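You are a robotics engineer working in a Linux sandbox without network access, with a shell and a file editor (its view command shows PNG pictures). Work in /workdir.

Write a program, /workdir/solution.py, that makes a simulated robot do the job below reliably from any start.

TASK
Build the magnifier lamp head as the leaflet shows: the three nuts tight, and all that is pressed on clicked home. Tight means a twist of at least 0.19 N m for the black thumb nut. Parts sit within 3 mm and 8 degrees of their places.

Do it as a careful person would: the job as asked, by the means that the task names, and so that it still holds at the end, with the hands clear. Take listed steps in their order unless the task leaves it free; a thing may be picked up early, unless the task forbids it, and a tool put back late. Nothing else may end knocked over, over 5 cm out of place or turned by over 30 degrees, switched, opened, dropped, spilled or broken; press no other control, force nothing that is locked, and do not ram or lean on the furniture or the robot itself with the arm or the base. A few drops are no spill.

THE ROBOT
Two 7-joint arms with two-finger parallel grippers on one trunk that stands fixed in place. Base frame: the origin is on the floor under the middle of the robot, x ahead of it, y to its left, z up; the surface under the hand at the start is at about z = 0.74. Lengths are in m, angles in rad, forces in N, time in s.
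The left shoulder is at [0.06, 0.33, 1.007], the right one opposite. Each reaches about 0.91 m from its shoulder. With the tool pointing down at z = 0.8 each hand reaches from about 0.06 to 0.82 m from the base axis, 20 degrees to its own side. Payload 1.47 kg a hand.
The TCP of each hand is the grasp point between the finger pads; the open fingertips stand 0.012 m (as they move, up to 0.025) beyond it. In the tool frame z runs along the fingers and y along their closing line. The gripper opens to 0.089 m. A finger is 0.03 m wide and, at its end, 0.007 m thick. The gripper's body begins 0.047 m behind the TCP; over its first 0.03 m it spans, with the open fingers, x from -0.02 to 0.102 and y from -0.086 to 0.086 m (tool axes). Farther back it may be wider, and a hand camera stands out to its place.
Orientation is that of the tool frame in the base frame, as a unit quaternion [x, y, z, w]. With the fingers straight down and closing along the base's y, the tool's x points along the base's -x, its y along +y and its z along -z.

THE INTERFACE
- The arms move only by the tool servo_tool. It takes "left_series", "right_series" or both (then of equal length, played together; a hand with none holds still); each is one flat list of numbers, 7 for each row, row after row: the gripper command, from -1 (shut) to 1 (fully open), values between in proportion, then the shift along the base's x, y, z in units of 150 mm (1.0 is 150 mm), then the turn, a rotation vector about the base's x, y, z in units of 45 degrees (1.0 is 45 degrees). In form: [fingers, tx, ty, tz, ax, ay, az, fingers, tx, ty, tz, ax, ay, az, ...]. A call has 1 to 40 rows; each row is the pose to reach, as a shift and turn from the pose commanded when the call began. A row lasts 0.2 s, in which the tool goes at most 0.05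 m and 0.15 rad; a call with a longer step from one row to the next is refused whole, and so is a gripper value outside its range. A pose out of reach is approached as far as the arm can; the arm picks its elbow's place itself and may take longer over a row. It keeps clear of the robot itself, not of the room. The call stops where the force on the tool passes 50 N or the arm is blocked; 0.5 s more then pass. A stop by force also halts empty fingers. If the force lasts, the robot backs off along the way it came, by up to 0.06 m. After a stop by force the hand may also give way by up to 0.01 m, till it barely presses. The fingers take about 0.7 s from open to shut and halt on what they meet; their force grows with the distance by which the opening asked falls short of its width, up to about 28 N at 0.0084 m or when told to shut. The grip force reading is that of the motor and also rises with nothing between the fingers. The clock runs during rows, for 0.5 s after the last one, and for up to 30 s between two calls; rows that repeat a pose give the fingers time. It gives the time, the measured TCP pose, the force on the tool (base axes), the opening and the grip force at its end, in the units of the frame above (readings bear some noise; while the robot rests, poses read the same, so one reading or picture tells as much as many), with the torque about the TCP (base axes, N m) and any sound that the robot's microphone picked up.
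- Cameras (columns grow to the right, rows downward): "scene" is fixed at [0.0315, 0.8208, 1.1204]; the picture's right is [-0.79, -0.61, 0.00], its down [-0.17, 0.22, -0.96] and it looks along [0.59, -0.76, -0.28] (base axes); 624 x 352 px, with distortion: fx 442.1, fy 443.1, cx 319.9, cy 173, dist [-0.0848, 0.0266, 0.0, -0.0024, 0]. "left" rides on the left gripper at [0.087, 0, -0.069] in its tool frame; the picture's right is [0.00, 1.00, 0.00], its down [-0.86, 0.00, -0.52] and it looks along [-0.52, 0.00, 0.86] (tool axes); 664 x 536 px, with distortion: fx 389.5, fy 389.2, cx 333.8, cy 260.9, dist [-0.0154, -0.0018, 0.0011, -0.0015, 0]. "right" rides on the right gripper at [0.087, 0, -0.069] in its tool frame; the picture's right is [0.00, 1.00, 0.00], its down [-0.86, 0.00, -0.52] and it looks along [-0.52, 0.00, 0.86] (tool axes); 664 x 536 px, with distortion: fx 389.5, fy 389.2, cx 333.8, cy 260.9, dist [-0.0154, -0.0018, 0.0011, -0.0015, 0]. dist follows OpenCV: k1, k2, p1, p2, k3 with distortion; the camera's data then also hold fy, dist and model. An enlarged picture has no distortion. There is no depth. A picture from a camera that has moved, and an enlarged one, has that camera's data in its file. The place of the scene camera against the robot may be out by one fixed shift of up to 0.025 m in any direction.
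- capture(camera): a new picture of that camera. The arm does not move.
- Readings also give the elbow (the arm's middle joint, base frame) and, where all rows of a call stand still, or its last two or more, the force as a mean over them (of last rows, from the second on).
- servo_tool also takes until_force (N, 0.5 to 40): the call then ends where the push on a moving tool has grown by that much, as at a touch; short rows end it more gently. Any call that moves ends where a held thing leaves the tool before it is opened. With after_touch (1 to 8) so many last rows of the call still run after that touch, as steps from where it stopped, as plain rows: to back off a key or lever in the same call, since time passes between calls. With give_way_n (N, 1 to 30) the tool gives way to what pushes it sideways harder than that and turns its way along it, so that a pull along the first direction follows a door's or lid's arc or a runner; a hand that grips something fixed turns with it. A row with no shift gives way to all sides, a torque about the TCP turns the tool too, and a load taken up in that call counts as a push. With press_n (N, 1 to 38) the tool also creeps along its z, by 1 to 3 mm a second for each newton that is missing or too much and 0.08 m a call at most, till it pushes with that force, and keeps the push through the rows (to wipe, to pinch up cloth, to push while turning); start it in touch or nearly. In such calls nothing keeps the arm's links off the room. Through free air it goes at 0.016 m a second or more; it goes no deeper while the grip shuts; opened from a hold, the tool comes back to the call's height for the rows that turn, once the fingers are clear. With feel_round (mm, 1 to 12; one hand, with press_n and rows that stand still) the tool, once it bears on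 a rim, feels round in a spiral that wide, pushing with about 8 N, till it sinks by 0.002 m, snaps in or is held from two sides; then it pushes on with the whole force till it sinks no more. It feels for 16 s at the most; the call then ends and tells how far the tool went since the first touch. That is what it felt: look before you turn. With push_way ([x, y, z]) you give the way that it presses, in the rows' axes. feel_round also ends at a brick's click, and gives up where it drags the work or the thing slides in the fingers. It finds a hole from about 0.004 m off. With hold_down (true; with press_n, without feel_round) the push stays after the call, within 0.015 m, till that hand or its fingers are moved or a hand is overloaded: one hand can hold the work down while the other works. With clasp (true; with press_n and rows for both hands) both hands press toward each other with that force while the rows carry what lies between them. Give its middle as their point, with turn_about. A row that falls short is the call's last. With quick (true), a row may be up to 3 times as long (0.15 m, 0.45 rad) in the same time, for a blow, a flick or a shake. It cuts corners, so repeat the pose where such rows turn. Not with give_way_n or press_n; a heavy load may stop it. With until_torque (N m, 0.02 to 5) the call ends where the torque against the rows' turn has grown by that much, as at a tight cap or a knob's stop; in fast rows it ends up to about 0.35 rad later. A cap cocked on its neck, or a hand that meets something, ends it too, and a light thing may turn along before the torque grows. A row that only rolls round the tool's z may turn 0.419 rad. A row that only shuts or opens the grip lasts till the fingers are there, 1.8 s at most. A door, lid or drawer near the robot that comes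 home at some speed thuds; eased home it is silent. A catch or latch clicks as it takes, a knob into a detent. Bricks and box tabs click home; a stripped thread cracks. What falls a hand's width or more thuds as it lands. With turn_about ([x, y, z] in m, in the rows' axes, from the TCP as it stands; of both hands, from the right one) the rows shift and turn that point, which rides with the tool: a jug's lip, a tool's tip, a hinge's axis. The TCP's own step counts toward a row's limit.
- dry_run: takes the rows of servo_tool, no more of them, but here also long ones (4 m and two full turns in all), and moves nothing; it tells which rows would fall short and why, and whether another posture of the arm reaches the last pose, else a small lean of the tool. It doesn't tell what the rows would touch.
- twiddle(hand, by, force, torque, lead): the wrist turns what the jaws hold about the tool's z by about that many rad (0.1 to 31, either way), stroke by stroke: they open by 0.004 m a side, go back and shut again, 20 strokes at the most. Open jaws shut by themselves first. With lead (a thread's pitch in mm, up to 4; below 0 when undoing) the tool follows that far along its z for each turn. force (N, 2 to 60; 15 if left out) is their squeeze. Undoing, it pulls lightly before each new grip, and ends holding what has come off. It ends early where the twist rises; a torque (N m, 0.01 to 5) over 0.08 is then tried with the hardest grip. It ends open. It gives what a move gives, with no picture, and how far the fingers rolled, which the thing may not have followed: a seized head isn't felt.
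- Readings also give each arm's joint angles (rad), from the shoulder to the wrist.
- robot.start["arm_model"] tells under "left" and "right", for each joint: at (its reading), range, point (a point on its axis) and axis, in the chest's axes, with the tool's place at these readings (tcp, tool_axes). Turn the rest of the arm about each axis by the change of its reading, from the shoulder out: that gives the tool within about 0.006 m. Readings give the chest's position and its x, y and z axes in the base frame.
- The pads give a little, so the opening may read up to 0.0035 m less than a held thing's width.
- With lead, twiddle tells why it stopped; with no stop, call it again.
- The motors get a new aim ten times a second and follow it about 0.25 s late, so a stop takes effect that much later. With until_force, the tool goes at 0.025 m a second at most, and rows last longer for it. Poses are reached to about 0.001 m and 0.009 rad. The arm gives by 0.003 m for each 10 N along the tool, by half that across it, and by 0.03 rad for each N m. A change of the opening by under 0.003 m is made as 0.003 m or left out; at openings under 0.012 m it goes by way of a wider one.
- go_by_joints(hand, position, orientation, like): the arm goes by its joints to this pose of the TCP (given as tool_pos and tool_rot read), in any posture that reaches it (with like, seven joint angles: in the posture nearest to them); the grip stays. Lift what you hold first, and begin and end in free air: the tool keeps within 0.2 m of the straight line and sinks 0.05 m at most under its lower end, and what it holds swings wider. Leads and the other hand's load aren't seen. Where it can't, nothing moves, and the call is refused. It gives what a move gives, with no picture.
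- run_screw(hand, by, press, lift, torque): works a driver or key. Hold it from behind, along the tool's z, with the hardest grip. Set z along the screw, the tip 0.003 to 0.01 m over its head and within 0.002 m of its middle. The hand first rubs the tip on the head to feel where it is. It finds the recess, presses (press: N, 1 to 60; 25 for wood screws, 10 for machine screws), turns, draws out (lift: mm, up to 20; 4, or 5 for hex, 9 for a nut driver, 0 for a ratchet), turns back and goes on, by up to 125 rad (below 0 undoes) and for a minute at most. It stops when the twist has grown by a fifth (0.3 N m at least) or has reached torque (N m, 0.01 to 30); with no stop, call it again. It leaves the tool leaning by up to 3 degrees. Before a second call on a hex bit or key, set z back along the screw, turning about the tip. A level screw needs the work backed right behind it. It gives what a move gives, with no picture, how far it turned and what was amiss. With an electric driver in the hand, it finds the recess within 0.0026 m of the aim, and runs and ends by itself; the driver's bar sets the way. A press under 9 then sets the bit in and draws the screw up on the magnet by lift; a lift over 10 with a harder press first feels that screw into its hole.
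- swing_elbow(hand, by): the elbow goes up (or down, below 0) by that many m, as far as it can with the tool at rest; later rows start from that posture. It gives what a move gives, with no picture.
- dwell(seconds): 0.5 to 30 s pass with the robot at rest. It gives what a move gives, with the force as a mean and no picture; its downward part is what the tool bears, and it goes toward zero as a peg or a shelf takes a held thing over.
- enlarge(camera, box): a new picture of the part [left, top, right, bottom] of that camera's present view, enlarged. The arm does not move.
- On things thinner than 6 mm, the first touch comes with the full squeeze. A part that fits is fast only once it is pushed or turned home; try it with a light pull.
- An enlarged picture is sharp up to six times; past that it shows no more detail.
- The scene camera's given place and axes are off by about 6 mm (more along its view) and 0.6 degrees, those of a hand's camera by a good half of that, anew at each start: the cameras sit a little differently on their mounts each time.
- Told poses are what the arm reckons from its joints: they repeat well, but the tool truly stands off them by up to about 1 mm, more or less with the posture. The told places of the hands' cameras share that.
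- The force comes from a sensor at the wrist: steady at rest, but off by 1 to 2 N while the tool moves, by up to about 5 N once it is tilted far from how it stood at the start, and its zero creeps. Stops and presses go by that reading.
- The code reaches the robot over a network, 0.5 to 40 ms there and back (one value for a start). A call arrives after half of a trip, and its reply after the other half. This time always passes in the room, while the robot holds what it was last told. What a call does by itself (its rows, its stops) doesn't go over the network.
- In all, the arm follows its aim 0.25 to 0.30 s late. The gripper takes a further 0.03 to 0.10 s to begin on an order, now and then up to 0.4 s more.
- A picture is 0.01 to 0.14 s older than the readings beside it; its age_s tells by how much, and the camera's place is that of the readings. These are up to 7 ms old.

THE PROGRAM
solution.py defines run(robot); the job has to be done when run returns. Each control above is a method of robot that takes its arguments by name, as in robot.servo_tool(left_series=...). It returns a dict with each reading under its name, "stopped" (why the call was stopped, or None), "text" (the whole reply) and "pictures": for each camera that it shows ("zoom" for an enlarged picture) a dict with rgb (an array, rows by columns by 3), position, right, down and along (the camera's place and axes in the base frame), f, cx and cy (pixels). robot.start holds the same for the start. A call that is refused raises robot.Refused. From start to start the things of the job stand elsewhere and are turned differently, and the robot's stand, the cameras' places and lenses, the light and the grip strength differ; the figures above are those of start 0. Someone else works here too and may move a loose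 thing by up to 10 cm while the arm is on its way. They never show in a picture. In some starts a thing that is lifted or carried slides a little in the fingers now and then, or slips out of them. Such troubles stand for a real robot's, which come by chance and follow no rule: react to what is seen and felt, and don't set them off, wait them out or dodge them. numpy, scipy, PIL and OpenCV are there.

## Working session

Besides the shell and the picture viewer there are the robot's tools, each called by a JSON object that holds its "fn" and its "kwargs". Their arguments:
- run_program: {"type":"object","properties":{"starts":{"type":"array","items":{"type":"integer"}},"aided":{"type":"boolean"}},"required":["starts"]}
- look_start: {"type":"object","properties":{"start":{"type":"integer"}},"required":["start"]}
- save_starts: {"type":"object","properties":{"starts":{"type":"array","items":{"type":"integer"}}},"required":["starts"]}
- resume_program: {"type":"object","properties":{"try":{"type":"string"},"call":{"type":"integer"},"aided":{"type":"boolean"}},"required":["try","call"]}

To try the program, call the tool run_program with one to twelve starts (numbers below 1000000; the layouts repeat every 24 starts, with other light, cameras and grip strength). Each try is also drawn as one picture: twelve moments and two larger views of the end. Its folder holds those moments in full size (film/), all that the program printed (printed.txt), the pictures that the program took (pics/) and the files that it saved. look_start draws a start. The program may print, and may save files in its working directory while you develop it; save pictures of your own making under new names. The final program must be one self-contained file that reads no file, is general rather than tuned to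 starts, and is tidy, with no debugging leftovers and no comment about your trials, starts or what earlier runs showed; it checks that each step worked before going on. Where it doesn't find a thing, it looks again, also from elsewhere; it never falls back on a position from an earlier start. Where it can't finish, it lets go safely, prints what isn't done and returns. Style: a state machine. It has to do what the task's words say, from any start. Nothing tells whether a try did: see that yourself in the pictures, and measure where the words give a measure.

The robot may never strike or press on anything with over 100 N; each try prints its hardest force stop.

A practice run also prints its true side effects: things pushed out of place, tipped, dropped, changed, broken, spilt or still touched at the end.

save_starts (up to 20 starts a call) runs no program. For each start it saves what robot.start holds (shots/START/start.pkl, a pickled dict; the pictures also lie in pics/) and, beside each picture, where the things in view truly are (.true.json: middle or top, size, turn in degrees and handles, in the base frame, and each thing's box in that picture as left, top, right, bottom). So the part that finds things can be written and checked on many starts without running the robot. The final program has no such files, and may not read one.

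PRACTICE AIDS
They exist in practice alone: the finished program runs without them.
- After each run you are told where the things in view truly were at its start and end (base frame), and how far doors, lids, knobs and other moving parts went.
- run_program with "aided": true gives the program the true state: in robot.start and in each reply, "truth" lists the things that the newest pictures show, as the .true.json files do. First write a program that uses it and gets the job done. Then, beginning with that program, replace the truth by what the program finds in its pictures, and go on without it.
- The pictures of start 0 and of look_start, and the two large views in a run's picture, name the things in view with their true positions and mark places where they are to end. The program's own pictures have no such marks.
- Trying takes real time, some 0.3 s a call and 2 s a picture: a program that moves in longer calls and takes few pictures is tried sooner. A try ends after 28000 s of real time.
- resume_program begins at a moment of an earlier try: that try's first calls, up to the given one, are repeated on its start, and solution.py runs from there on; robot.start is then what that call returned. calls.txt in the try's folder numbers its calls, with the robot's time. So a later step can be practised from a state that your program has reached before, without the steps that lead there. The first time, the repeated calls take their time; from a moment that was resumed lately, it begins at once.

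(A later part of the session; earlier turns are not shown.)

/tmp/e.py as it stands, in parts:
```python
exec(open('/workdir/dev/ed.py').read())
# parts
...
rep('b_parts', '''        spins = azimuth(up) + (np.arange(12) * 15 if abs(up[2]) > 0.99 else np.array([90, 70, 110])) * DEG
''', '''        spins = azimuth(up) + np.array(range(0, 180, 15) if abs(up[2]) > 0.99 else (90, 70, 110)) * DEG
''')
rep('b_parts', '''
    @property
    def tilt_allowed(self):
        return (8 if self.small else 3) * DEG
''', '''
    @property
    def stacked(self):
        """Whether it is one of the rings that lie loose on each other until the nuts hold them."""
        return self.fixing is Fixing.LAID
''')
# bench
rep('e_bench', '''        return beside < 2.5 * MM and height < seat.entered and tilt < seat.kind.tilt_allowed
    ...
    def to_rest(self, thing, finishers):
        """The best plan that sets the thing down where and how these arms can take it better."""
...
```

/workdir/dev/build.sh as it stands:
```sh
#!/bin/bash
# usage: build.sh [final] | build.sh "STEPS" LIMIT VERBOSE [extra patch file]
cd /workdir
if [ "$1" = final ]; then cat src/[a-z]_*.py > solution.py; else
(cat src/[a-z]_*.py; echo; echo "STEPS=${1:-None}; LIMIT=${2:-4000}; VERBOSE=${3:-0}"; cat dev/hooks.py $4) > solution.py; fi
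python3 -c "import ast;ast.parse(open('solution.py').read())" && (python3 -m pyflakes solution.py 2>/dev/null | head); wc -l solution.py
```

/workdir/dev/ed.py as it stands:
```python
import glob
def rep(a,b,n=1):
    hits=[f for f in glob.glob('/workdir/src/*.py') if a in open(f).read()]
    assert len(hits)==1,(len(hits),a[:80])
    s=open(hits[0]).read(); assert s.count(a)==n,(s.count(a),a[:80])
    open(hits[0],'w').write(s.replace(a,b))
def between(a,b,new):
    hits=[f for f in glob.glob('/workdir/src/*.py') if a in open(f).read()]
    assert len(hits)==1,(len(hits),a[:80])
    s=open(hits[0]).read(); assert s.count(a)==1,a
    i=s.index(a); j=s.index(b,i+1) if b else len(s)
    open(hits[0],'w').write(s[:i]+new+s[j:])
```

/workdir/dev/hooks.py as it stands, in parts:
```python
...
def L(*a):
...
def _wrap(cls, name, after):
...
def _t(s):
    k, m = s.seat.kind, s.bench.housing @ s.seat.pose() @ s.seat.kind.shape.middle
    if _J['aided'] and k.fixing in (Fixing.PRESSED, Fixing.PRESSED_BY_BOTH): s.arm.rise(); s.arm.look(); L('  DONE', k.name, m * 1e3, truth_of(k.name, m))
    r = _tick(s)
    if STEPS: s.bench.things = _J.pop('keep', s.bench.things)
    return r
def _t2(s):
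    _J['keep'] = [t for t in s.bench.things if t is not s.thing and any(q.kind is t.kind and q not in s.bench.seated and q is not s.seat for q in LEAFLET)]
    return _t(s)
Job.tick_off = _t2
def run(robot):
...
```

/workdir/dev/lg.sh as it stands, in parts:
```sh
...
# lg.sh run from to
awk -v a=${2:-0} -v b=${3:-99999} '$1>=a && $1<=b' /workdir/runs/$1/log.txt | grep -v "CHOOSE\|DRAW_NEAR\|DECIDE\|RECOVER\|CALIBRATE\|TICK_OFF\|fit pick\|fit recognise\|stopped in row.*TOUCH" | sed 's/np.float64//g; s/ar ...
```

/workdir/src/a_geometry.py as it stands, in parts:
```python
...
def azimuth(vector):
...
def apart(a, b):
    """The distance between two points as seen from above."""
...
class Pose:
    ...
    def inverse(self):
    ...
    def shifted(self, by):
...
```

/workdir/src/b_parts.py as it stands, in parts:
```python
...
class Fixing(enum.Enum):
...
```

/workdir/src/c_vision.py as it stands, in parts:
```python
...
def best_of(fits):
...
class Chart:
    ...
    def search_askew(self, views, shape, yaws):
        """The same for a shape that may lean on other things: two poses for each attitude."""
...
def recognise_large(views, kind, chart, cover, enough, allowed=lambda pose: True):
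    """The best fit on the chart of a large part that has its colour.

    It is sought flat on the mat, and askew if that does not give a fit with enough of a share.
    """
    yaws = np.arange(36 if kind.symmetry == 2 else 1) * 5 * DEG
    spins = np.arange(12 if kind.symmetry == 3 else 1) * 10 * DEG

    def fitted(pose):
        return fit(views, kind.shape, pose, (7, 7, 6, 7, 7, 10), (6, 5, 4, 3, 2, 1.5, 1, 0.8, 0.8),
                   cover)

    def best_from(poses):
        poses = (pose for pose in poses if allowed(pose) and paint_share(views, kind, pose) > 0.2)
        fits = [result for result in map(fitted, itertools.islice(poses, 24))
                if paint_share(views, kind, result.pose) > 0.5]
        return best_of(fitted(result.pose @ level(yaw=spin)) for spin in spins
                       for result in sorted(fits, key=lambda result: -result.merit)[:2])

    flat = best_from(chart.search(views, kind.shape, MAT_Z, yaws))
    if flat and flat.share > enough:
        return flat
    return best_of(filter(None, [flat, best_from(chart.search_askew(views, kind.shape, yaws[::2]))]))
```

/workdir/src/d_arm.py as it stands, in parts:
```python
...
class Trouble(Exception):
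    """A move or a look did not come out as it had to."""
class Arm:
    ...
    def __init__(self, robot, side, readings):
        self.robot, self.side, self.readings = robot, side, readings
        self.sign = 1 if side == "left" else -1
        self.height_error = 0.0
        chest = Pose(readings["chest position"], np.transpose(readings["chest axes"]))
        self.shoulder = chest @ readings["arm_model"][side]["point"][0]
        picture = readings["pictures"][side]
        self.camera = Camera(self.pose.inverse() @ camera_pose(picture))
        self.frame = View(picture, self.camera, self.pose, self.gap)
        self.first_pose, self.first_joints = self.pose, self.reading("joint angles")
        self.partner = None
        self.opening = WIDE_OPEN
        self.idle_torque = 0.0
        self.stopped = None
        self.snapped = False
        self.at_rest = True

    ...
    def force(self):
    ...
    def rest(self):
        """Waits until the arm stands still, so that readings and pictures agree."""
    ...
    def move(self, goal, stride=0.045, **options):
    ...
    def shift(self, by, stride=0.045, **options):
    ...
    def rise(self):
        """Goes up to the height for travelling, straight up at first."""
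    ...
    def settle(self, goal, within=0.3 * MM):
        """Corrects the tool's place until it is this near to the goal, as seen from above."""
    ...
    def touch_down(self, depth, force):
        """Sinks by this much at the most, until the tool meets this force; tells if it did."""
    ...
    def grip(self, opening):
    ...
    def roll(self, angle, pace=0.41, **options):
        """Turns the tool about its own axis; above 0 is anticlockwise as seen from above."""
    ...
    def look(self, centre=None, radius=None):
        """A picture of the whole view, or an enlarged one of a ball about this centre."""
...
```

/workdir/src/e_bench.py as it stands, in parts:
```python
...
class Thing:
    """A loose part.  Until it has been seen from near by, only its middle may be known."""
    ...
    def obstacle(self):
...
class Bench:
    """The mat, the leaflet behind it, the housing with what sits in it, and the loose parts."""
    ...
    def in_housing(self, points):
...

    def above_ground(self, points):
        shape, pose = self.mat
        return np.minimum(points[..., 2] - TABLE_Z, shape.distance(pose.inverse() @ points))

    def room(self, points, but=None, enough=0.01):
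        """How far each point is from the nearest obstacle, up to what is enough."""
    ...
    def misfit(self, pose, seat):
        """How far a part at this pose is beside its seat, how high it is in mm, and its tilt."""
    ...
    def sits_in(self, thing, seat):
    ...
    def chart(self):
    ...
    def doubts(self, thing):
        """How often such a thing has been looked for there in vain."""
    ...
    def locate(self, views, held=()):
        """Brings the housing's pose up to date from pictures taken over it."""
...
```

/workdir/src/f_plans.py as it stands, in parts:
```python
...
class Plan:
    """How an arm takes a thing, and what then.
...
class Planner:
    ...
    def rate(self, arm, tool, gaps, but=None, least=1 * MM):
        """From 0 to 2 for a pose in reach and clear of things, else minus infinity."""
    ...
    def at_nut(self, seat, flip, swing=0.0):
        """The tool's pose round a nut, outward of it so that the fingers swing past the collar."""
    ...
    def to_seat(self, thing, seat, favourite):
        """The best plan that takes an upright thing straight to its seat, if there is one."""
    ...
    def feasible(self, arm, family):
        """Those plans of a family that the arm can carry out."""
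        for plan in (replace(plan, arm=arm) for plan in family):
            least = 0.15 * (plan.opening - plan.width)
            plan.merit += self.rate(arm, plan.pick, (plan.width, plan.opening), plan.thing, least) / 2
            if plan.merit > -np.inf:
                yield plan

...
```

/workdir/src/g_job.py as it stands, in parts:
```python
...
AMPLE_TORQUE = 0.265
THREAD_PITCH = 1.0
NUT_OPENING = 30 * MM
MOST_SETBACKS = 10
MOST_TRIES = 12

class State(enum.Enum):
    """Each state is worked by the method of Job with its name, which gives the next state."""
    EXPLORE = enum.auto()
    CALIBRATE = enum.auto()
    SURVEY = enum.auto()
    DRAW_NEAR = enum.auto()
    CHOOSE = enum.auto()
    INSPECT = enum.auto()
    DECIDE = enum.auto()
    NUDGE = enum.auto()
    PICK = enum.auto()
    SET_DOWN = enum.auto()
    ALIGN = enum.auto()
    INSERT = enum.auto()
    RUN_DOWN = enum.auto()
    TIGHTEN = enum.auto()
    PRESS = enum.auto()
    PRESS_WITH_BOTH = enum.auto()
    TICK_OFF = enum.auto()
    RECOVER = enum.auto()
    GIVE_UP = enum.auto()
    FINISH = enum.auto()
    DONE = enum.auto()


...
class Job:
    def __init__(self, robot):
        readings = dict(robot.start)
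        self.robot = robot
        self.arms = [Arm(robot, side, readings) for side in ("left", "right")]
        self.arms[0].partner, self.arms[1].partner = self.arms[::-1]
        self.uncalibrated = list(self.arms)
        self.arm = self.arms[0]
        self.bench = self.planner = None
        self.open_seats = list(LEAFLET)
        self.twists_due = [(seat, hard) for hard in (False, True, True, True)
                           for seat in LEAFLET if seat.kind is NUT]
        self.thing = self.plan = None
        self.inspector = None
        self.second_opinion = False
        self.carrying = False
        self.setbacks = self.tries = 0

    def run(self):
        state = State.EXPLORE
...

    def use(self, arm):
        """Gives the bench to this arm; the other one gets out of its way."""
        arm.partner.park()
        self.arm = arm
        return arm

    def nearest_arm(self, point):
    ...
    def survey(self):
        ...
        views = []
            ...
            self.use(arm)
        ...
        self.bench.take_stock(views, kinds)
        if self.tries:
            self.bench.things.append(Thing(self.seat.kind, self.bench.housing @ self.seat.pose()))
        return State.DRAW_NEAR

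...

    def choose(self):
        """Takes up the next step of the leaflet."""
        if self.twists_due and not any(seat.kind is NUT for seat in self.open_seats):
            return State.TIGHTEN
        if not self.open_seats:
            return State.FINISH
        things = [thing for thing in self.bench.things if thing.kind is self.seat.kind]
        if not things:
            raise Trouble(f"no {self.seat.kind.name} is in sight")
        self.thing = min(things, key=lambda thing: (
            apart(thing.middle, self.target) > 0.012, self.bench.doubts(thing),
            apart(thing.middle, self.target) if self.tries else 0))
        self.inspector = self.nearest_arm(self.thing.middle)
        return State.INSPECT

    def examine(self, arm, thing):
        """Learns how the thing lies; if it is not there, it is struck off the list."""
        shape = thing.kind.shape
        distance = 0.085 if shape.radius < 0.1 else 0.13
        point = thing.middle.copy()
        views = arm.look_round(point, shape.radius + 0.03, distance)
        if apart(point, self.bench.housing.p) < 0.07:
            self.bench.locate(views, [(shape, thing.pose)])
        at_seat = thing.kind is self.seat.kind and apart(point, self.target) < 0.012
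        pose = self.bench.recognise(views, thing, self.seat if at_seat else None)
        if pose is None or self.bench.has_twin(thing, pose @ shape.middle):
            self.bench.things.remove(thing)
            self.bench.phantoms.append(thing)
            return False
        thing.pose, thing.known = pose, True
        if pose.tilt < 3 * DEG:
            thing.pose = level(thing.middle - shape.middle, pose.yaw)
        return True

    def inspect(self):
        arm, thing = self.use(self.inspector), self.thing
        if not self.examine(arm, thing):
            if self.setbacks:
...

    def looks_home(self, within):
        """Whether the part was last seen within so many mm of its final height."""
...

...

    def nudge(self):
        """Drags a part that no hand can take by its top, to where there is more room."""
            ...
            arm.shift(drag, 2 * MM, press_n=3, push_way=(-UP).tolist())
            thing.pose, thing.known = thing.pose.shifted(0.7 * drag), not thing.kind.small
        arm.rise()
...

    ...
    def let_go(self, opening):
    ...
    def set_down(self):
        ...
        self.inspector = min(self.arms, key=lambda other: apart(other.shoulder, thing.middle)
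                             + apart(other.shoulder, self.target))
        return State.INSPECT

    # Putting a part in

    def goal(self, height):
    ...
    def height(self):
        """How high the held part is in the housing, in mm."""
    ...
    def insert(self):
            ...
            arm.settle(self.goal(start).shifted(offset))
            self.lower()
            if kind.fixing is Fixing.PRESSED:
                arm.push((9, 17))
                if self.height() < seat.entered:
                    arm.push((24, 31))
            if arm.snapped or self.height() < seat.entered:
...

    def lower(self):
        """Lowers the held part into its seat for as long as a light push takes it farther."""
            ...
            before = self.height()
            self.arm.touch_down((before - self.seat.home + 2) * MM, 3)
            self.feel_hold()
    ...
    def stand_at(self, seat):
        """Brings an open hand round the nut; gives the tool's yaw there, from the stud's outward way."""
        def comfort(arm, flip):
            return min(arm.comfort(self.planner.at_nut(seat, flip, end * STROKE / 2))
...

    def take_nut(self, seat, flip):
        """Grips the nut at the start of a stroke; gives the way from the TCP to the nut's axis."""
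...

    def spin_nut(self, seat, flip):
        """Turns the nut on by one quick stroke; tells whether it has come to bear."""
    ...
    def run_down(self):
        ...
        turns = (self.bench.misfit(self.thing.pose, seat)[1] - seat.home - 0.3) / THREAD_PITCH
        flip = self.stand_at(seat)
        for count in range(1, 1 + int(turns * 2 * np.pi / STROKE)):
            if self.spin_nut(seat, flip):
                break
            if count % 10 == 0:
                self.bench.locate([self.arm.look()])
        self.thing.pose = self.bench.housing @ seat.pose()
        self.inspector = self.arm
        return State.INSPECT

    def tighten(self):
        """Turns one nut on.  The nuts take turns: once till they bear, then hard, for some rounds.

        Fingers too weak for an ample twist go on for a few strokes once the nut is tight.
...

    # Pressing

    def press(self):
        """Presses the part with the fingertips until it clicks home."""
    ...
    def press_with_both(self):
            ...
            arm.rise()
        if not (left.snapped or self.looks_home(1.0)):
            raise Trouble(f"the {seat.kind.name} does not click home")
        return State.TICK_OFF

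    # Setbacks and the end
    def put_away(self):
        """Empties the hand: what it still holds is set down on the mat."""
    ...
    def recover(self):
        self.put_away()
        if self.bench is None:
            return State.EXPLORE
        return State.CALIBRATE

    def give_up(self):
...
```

```bash
cd /workdir; sed -i -E "s/^rep\('[a-z]_[a-z]+', /rep(/" /tmp/e.py; python3 /tmp/e.py && cat > /tmp/e2.py <<'E'
exec(open('/workdir/dev/ed.py').read())
rep('''        spins = azimuth(up) + np.array(range(0, 180, 15) if abs(up[2]) > 0.99 else (90, 70, 110)) * DEG
''', '''        angles = range(0, 180, 15) if abs(up[2]) > 0.99 else (90, 70, 110)
        spins = azimuth(up) + np.multiply(angles, DEG)
''')
rep('''    return best_of(filter(None, [flat, best_from(chart.search_askew(views, kind.shape, yaws[::2]))]))
''', '''    askew = best_from(chart.search_askew(views, kind.shape, yaws[::2]))
    return best_of(filter(None, [flat, askew]))
''')
rep('''            least = 0.15 * (plan.opening - plan.width)
            plan.merit += self.rate(arm, plan.pick, (plan.width, plan.opening), plan.thing, least) / 2
''', '''            gaps, least = (plan.width, plan.opening), 0.15 * (plan.opening - plan.width)
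            plan.merit += self.rate(arm, plan.pick, gaps, plan.thing, least) / 2
''')
rep('''        self.idle_torque = 0.0
''', '''        self.idle_force, self.idle_torque = np.zeros(3), 0.0
''')
rep('''THREAD_PITCH = 1.0
''', '''THREAD_PITCH = 1.0
THREAD_LENGTH = 5.7
''')
rep('MOST_TRIES = 12', 'MOST_TRIES = 24')
rep('''    CHOOSE = enum.auto()
    INSPECT = enum.auto()
    DECIDE = enum.auto()
''', '''    CHOOSE = enum.auto()
    REOPEN = enum.auto()
    INSPECT = enum.auto()
    DECIDE = enum.auto()
    PLAN_GRASP = enum.auto()
''')
rep('''    TIGHTEN = enum.auto()
''', '''    TIGHTEN = enum.auto()
    UNSCREW = enum.auto()
''')
rep('''        self.open_seats = list(LEAFLET)
        self.twists_due = [(seat, hard) for hard in (False, True, True, True)
                           for seat in LEAFLET if seat.kind is NUT]
''', '''        self.open_seats = list(LEAFLET)
        self.taken_up = set()  # seats on which work has begun
        self.in_doubt = set()  # seats to look at before a part is fetched for them
        self.pressed = set()  # seats whose part has been pressed with the full force
        self.threaded = []  # seats whose nut has caught its thread
        self.stack_in_doubt = False
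        self.twists_due = [(seat, hard) for hard in (False, True, True, True)
                           for seat in LEAFLET if seat.kind is NUT]
''')
rep('''    def use(self, arm):
''', '''    @property
    def nuts_are_on(self):
        return not any(seat.kind is NUT for seat in self.open_seats)

    def open_again(self, seat):
        self.bench.seated.pop(seat, None)
        self.open_seats = sorted({seat, *self.open_seats}, key=LEAFLET.index)

    def use(self, arm):
''')
rep('''        if self.tries:
            self.bench.things.append(Thing(self.seat.kind, self.bench.housing @ self.seat.pose()))
''', '''        self.in_doubt = self.taken_up.intersection(self.open_seats)
''')
between('''    def choose(self):
''', '''    def examine(self''', '''    def choose(self):
        """Takes up the next step of the leaflet."""
        if self.twists_due and self.nuts_are_on:
            return State.TIGHTEN
        if not self.open_seats:
            return State.FINISH
        seat, bench = self.seat, self.bench
        if seat not in self.taken_up:
            self.taken_up.add(seat)
            self.setbacks = self.tries = 0
        if seat in self.in_doubt:
            self.in_doubt.remove(seat)
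            bench.things.append(Thing(seat.kind, bench.housing @ seat.pose()))
        if self.stack_in_doubt and not any(map(bench.covers_stack, bench.things)):
            return State.REOPEN
        things = [thing for thing in bench.things if thing.kind is seat.kind]
        if not things:
            raise Trouble(f"no {seat.kind.name} is in sight")
        return self.turn_to(min(things, key=lambda thing: (
            apart(thing.middle, self.target) > 0.012, bench.doubts(thing),
            apart(thing.middle, self.target) if self.tries else 0)))

    def turn_to(self, thing):
        self.thing, self.second_opinion = thing, False
        self.inspector = self.nearest_arm(thing.middle)
        return State.INSPECT

    def reopen(self):
        """Has the topmost ring looked at again, for it may be moved until all nuts are on."""
        rings = [seat for seat in LEAFLET if seat.kind.stacked and seat in self.bench.seated]
        if rings and not self.nuts_are_on:
            self.open_again(rings[-1])
            self.in_doubt.add(rings[-1])
        self.stack_in_doubt = False
        return State.CHOOSE

''')
rep('''        if pose.tilt < 3 * DEG:
            thing.pose''', '''        if pose.tilt < 3 * DEG and not at_seat:
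            thing.pose''')
between('''    def looks_home(self''', '''    def nudge(self''', '''    def looks_fixed(self):
        """Whether a part that sits in its seat needs nothing more."""
        seat = self.seat
        proud = self.bench.misfit(self.thing.pose, seat)[1] - seat.home
        if seat.kind is NUT:
            return proud < 1.8
        return seat.kind.stacked or (seat in self.pressed and proud < 1.0)

    def hands_over(self, arm):
        """Lets this arm inspect the thing too, but only once; tells whether it is to do so now."""
        self.second_opinion = arm is not self.inspector and not self.second_opinion
        if self.second_opinion:
            self.inspector = arm
        return self.second_opinion

    def decide(self):
        """Decides what the part needs next."""
        seat = self.seat
        seated = self.thing.kind is seat.kind and self.bench.sits_in(self.thing, seat)
        if seated and self.looks_fixed():
            return State.TICK_OFF
        if self.tries >= MOST_TRIES:
            return State.GIVE_UP
        self.tries += not self.second_opinion
        if seated:
            return FASTENING[seat.kind.fixing]
        if self.threaded and (seat.kind.stacked or seat in self.threaded):
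            return State.INSPECT if self.hands_over(self.inspector.partner) else State.UNSCREW
        return State.PLAN_GRASP

    def plan_grasp(self):
        """Finds a grasp that takes the thing to its seat, or else to a free spot on the mat.

        What blocks the seat is set aside, and so is a ring that lies askew on others.
        """
        thing, seat, bench, planner = self.thing, self.seat, self.bench, self.planner
        due = thing.kind is seat.kind
        self.plan = planner.to_seat(thing, seat, self.inspector) if due else None
        if self.plan is None:
            finishers = planner.finishers(thing, seat) if due else self.arms
            if not finishers:
                return self.turn_to(bench.nearest_to(self.target, thing))
            self.plan = planner.to_rest(thing, finishers)
        elif bench.covers_stack(thing) and bench.seated:
            self.plan.finishers, self.stack_in_doubt = [self.plan.arm], True
        if self.hands_over(self.plan.arm if self.plan else self.inspector):
            return State.INSPECT
        return State.PICK if self.plan else State.NUDGE

''')
rep('thing.pose.shifted(0.7 * drag)', 'thing.pose.shifted(0.5 * drag)')
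rep('''                             + apart(other.shoulder, self.target))
        return State.INSPECT
''', '''                             + apart(other.shoulder, self.target))
        due = thing.kind is self.seat.kind and not self.stack_in_doubt
        return State.INSPECT if due else State.CHOOSE
''')
rep('''            self.lower()
            if kind.fixing is Fixing.PRESSED:
''', '''            self.lower()
            if kind.stacked and self.height() < seat.home - 3:
                raise Trouble(f"there is nothing under the {kind.name}")
            if kind.fixing is Fixing.PRESSED:
''')
rep('(before - self.seat.home + 2) * MM', '(before - self.seat.home + 4) * MM')
rep('''        self.setbacks = self.tries = 0
        return State.CHOOSE
''', '''        self.stack_in_doubt = False
        return State.CHOOSE
''')
rep('''        """Brings an open hand round the nut; gives the tool's yaw there, from the stud's outward way."""
''', '''        """Brings an open hand round the nut; gives whether it faces outward (0) or inward (pi)."""
''')
between('''    def take_nut(self''', '''    def spin_nut''', '''    def take_nut(self, seat, flip, swing=STROKE / 2):
        """Grips the nut at the start of a stroke; gives the way from the TCP to the nut's axis."""
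        arm, start = self.arm, self.planner.at_nut(seat, flip, swing)
        arm.move(start)
        arm.settle(start, 0.8 * MM)
        arm.idle_force, arm.idle_torque = arm.force, arm.torque
        arm.grip(0.0)
        if arm.gap < NUT_WIDTH / 2:
            self.threaded = [other for other in self.threaded if other.at is not seat.at]
        if abs(arm.gap - NUT_WIDTH) > 2 * MM:
            raise Trouble("the fingers do not hold the nut")
        return (self.bench.housing @ seat.pose().p - start.p) * (1, 1, 0)

''')
between('''        flip = self.stand_at(seat)
        for count in range(1, 1 + int(turns''', '''    def tighten(self''', '''        flip = self.stand_at(seat)
        if seat not in self.threaded:
            self.threaded.append(seat)
        for count in range(1, 1 + int(turns * 2 * np.pi / STROKE)):
            if self.spin_nut(seat, flip):
                break
            if count % 10 == 0:
                self.bench.locate([self.arm.look()])
        self.thing.pose = self.bench.housing @ seat.pose()
        self.stack_in_doubt = True
        return State.CHOOSE

''')
rep('''    # Pressing

''', '''    def pulls_free(self):
        """Whether the gripped nut follows a light pull; if not, the hand goes back."""
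        arm, start = self.arm, self.arm.pose
        arm.shift(7 * MM * UP, 1 * MM, until_force=3)
        arm.rest()
        if not arm.stopped and arm.idle_force[2] - arm.force[2] < 1.5:
            return True
        arm.move(start, 2 * MM)
        return False

    def unscrew(self):
        """Takes the last nut off again, to be set aside."""
        seat, bench = self.threaded[-1], self.bench
        raised = replace(seat, home=seat.home + 2.3)
        flip, arm = self.stand_at(raised), self.arm
        for count in range(60):
            axis, tool = self.take_nut(raised, flip, -STROKE / 2), arm.pose
            if count % 6 == 0 and self.pulls_free():
                break
            arm.roll(STROKE, 0.14, turn_about=axis.tolist())
            arm.grip(NUT_OPENING)
        else:
            raise Trouble("a nut does not come off")
        self.threaded.remove(seat)
        self.open_again(seat)
        self.thing = nut = Thing(NUT, bench.housing @ seat.pose(seat.home + THREAD_LENGTH))
        bench.things = [nut, *(thing for thing in bench.things
                               if apart(thing.middle, nut.middle) > 0.012)]
        self.plan = Plan(arm, nut, nut.pose.inverse() @ tool, NUT_WIDTH, NUT_OPENING, 0.0,
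                         finishers=[arm])
        self.carrying = True
        return State.SET_DOWN

    # Pressing

''')
rep('''        arm.rise()
        if not (arm.snapped or self.looks_home(1.0)):
            raise Trouble(f"the {kind.name} does not click home")
        return State.TICK_OFF
''', '''        arm.rise()
        return self.after_press(arm)

    def after_press(self, arm):
        """A click tells that the part is home; without one it is looked at again."""
        self.pressed.add(self.seat)
        return State.TICK_OFF if arm.snapped else self.turn_to(self.thing)
''')
rep('''        if not (left.snapped or self.looks_home(1.0)):
            raise Trouble(f"the {seat.kind.name} does not click home")
        return State.TICK_OFF
''', '''        return self.after_press(left)
''')
rep('''        self.put_away()
        if self.bench is None:
            return State.EXPLORE
        return State.CALIBRATE
''', '''        self.stack_in_doubt = True
        self.put_away()
        return State.CALIBRATE if self.bench else State.EXPLORE
''')
rep('''    def above_ground(self, points):
''', '''    def covers_stack(self, thing):
        """Whether the thing is one of the stacked rings, and lies on the housing."""
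        return thing.kind.stacked and self.in_housing(thing.middle)

    def nearest_to(self, point, but):
        """The loose thing that comes nearest to a point at which the fingers lack room."""
        def distance(thing):
            shape, pose = thing.obstacle()
            return shape.distance(pose.inverse() @ point)

        near = [thing for thing in self.things if thing is not but and distance(thing) < 0.07]
        if not near:
            raise Trouble(f"no hand can get to the seat of the {but.kind.name}")
        return min(near, key=distance)

    def above_ground(self, points):
''')
E
python3 /tmp/e2.py; awk 'length>100{print FILENAME": "FNR": "length}' src/*.py; grep -h "recognise diffuser" runs/03[3-8]*/log.txt | sed 's/np.float64//g; s/array//g' | cut -c10-130 | grep "78[0-9]\.[0-9]\])" | head
```

```text
 recognise diffuser ring [39, 40, 41] (([636.5,  49.1, 786.7]), 1.2, (-4.0)) was [605.8   6.8 781.4] TRUE none 3.1s
 recognise diffuser ring [42, 43, 44] (([636.8,  49.4, 786.9]), 1.1, (2.5)) was [636.7  49.3 787. ] TRUE none 0.0s
 recognise diffuser ring [55, 56, 57] (([588. , -80.6, 782.5]), 5.7, (3.7)) was [606.1   6.8 781.7] TRUE none 4.0s
 recognise diffuser ring [58, 59, 60] (([587.9, -80.5, 782.7]), 5.7, (-2.7)) was [587.8 -80.2 782.6] TRUE none 0.1s
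 recognise diffuser ring [68, 69, 70] (([606.4,   7. , 782.5]), 0.2, (0.6)) was [605.9   7.  782.7] TRUE none 0.2s
 recognise diffuser ring [39, 40, 41] (([636.4,  52.8, 786.6]), 1.1, (-1.0)) was [605.6   7.8 781.5] TRUE none 3.6s
 recognise diffuser ring [42, 43, 44] (([636.9,  52. , 786.7]), 1.1, (-0.3)) was [636.8  51.8 787. ] TRUE none 0.1s
 recognise diffuser ring [55, 56, 57] (([575.5, -80.6, 781.8]), 6.3, (5.1)) was [605.5   8.2 781.6] TRUE none 3.8s
 recognise diffuser ring [58, 59, 60] (([575.6, -80.4, 781.8]), 6.1, (-5.9)) was [575.7 -80.5 782.6] TRUE none 0.1s
 recognise diffuser ring [65, 66, 67] (([605.9,   8.2, 782.5]), 0.2, (-0.0)) was [606.    7.9 782.8] TRUE none 3.8s
```

```bash
cd /workdir; python3 - <<'E'
exec(open('/workdir/dev/ed.py').read())
rep('''        if seat.kind is NUT:
            return proud < 1.8
        return seat.kind.stacked or (seat in self.pressed and proud < 1.0)
''','''        if seat in self.pressed:
            return proud < (1.0 if seat.kind.small else 0.6)
        return seat.kind.stacked or (seat.kind is NUT and proud < 1.8)
''')
E
cat > dev/stackfaults.py <<'E'
# ASKEW: start -> {step: (dx, dy) or None for never fetched}; BLIND: start -> clamp checks that pass anyhow
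_ins = Job.insert
def _fi(s):
    off = ASKEW.get(_J['start'], {}).pop(LEAFLET.index(s.seat), None)
    if off is None: return _ins(s)
    arm, seat = s.arm, s.seat
    by = s.bench.housing.R @ (np.array([*off, 0]) * MM)
    arm.move(s.goal(52)); arm.move(s.goal(52).shifted(by)); arm.touch_down(0.035, 2)
    L('  FAULT askew', seat.kind.name, off); s.let_go(s.plan.width + 6 * MM); arm.rise()
    return State.TICK_OFF
Job.insert = _fi
_ch = Job.choose
def _fc(s):
    f = ASKEW.get(_J['start'], {})
    if s.open_seats and f.get(LEAFLET.index(s.seat), 1) is None:
        del f[LEAFLET.index(s.seat)]; L('  FAULT skip')
        s.thing = next(t for t in s.bench.things if t.kind is s.seat.kind); return State.TICK_OFF
    return _ch(s)
Job.choose = _fc
_si = Bench.sits_in
def _fs(s, thing, seat):
    r = _si(s, thing, seat); be, h, t = s.misfit(thing.pose, seat)
    if be < 0.02: L('  sits', r, round(be * 1e3, 1), round(h, 1), round(t / DEG, 1))
    if not r and be < 0.005 and seat.kind is CLAMP and BLIND.get(_J['start'], 0):
        BLIND[_J['start']] -= 1; L('  FAULT blind'); return True
    return r
Bench.sits_in = _fs
_wrap(Job, 'pulls_free', lambda s, r, t: L('  pull', r, s.arm.pose.p * 1e3, s.arm.idle_force, s.arm.force))
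E
cat > /tmp/f3.py <<'E'
FAULTS = {7: {6: [(70, 30)], 9: [(-60, 20)]}}
ASKEW = {2: {1: (-5, 2)}, 4: {1: (3, 4.5)}, 6: {1: (30, 52)}, 1: {0: (-30, 0)}, 11: {0: None}, 14: {1: (-22, 0)}}
BLIND = {2: 1, 4: 2}
E
cat dev/faults.py dev/stackfaults.py >> /tmp/f3.py
dev/build.sh "{0:[0,1,2,3],9:[0,1,2,3],2:[0,1,2,3],4:[0,1,2,3,4],6:[0,1,2],1:[0,1,2],11:[0,1,2],14:[0,1,2],7:[6,7,8,9,10,11]}" 3000 0 /tmp/f3.py
```

```text
2791 solution.py
```

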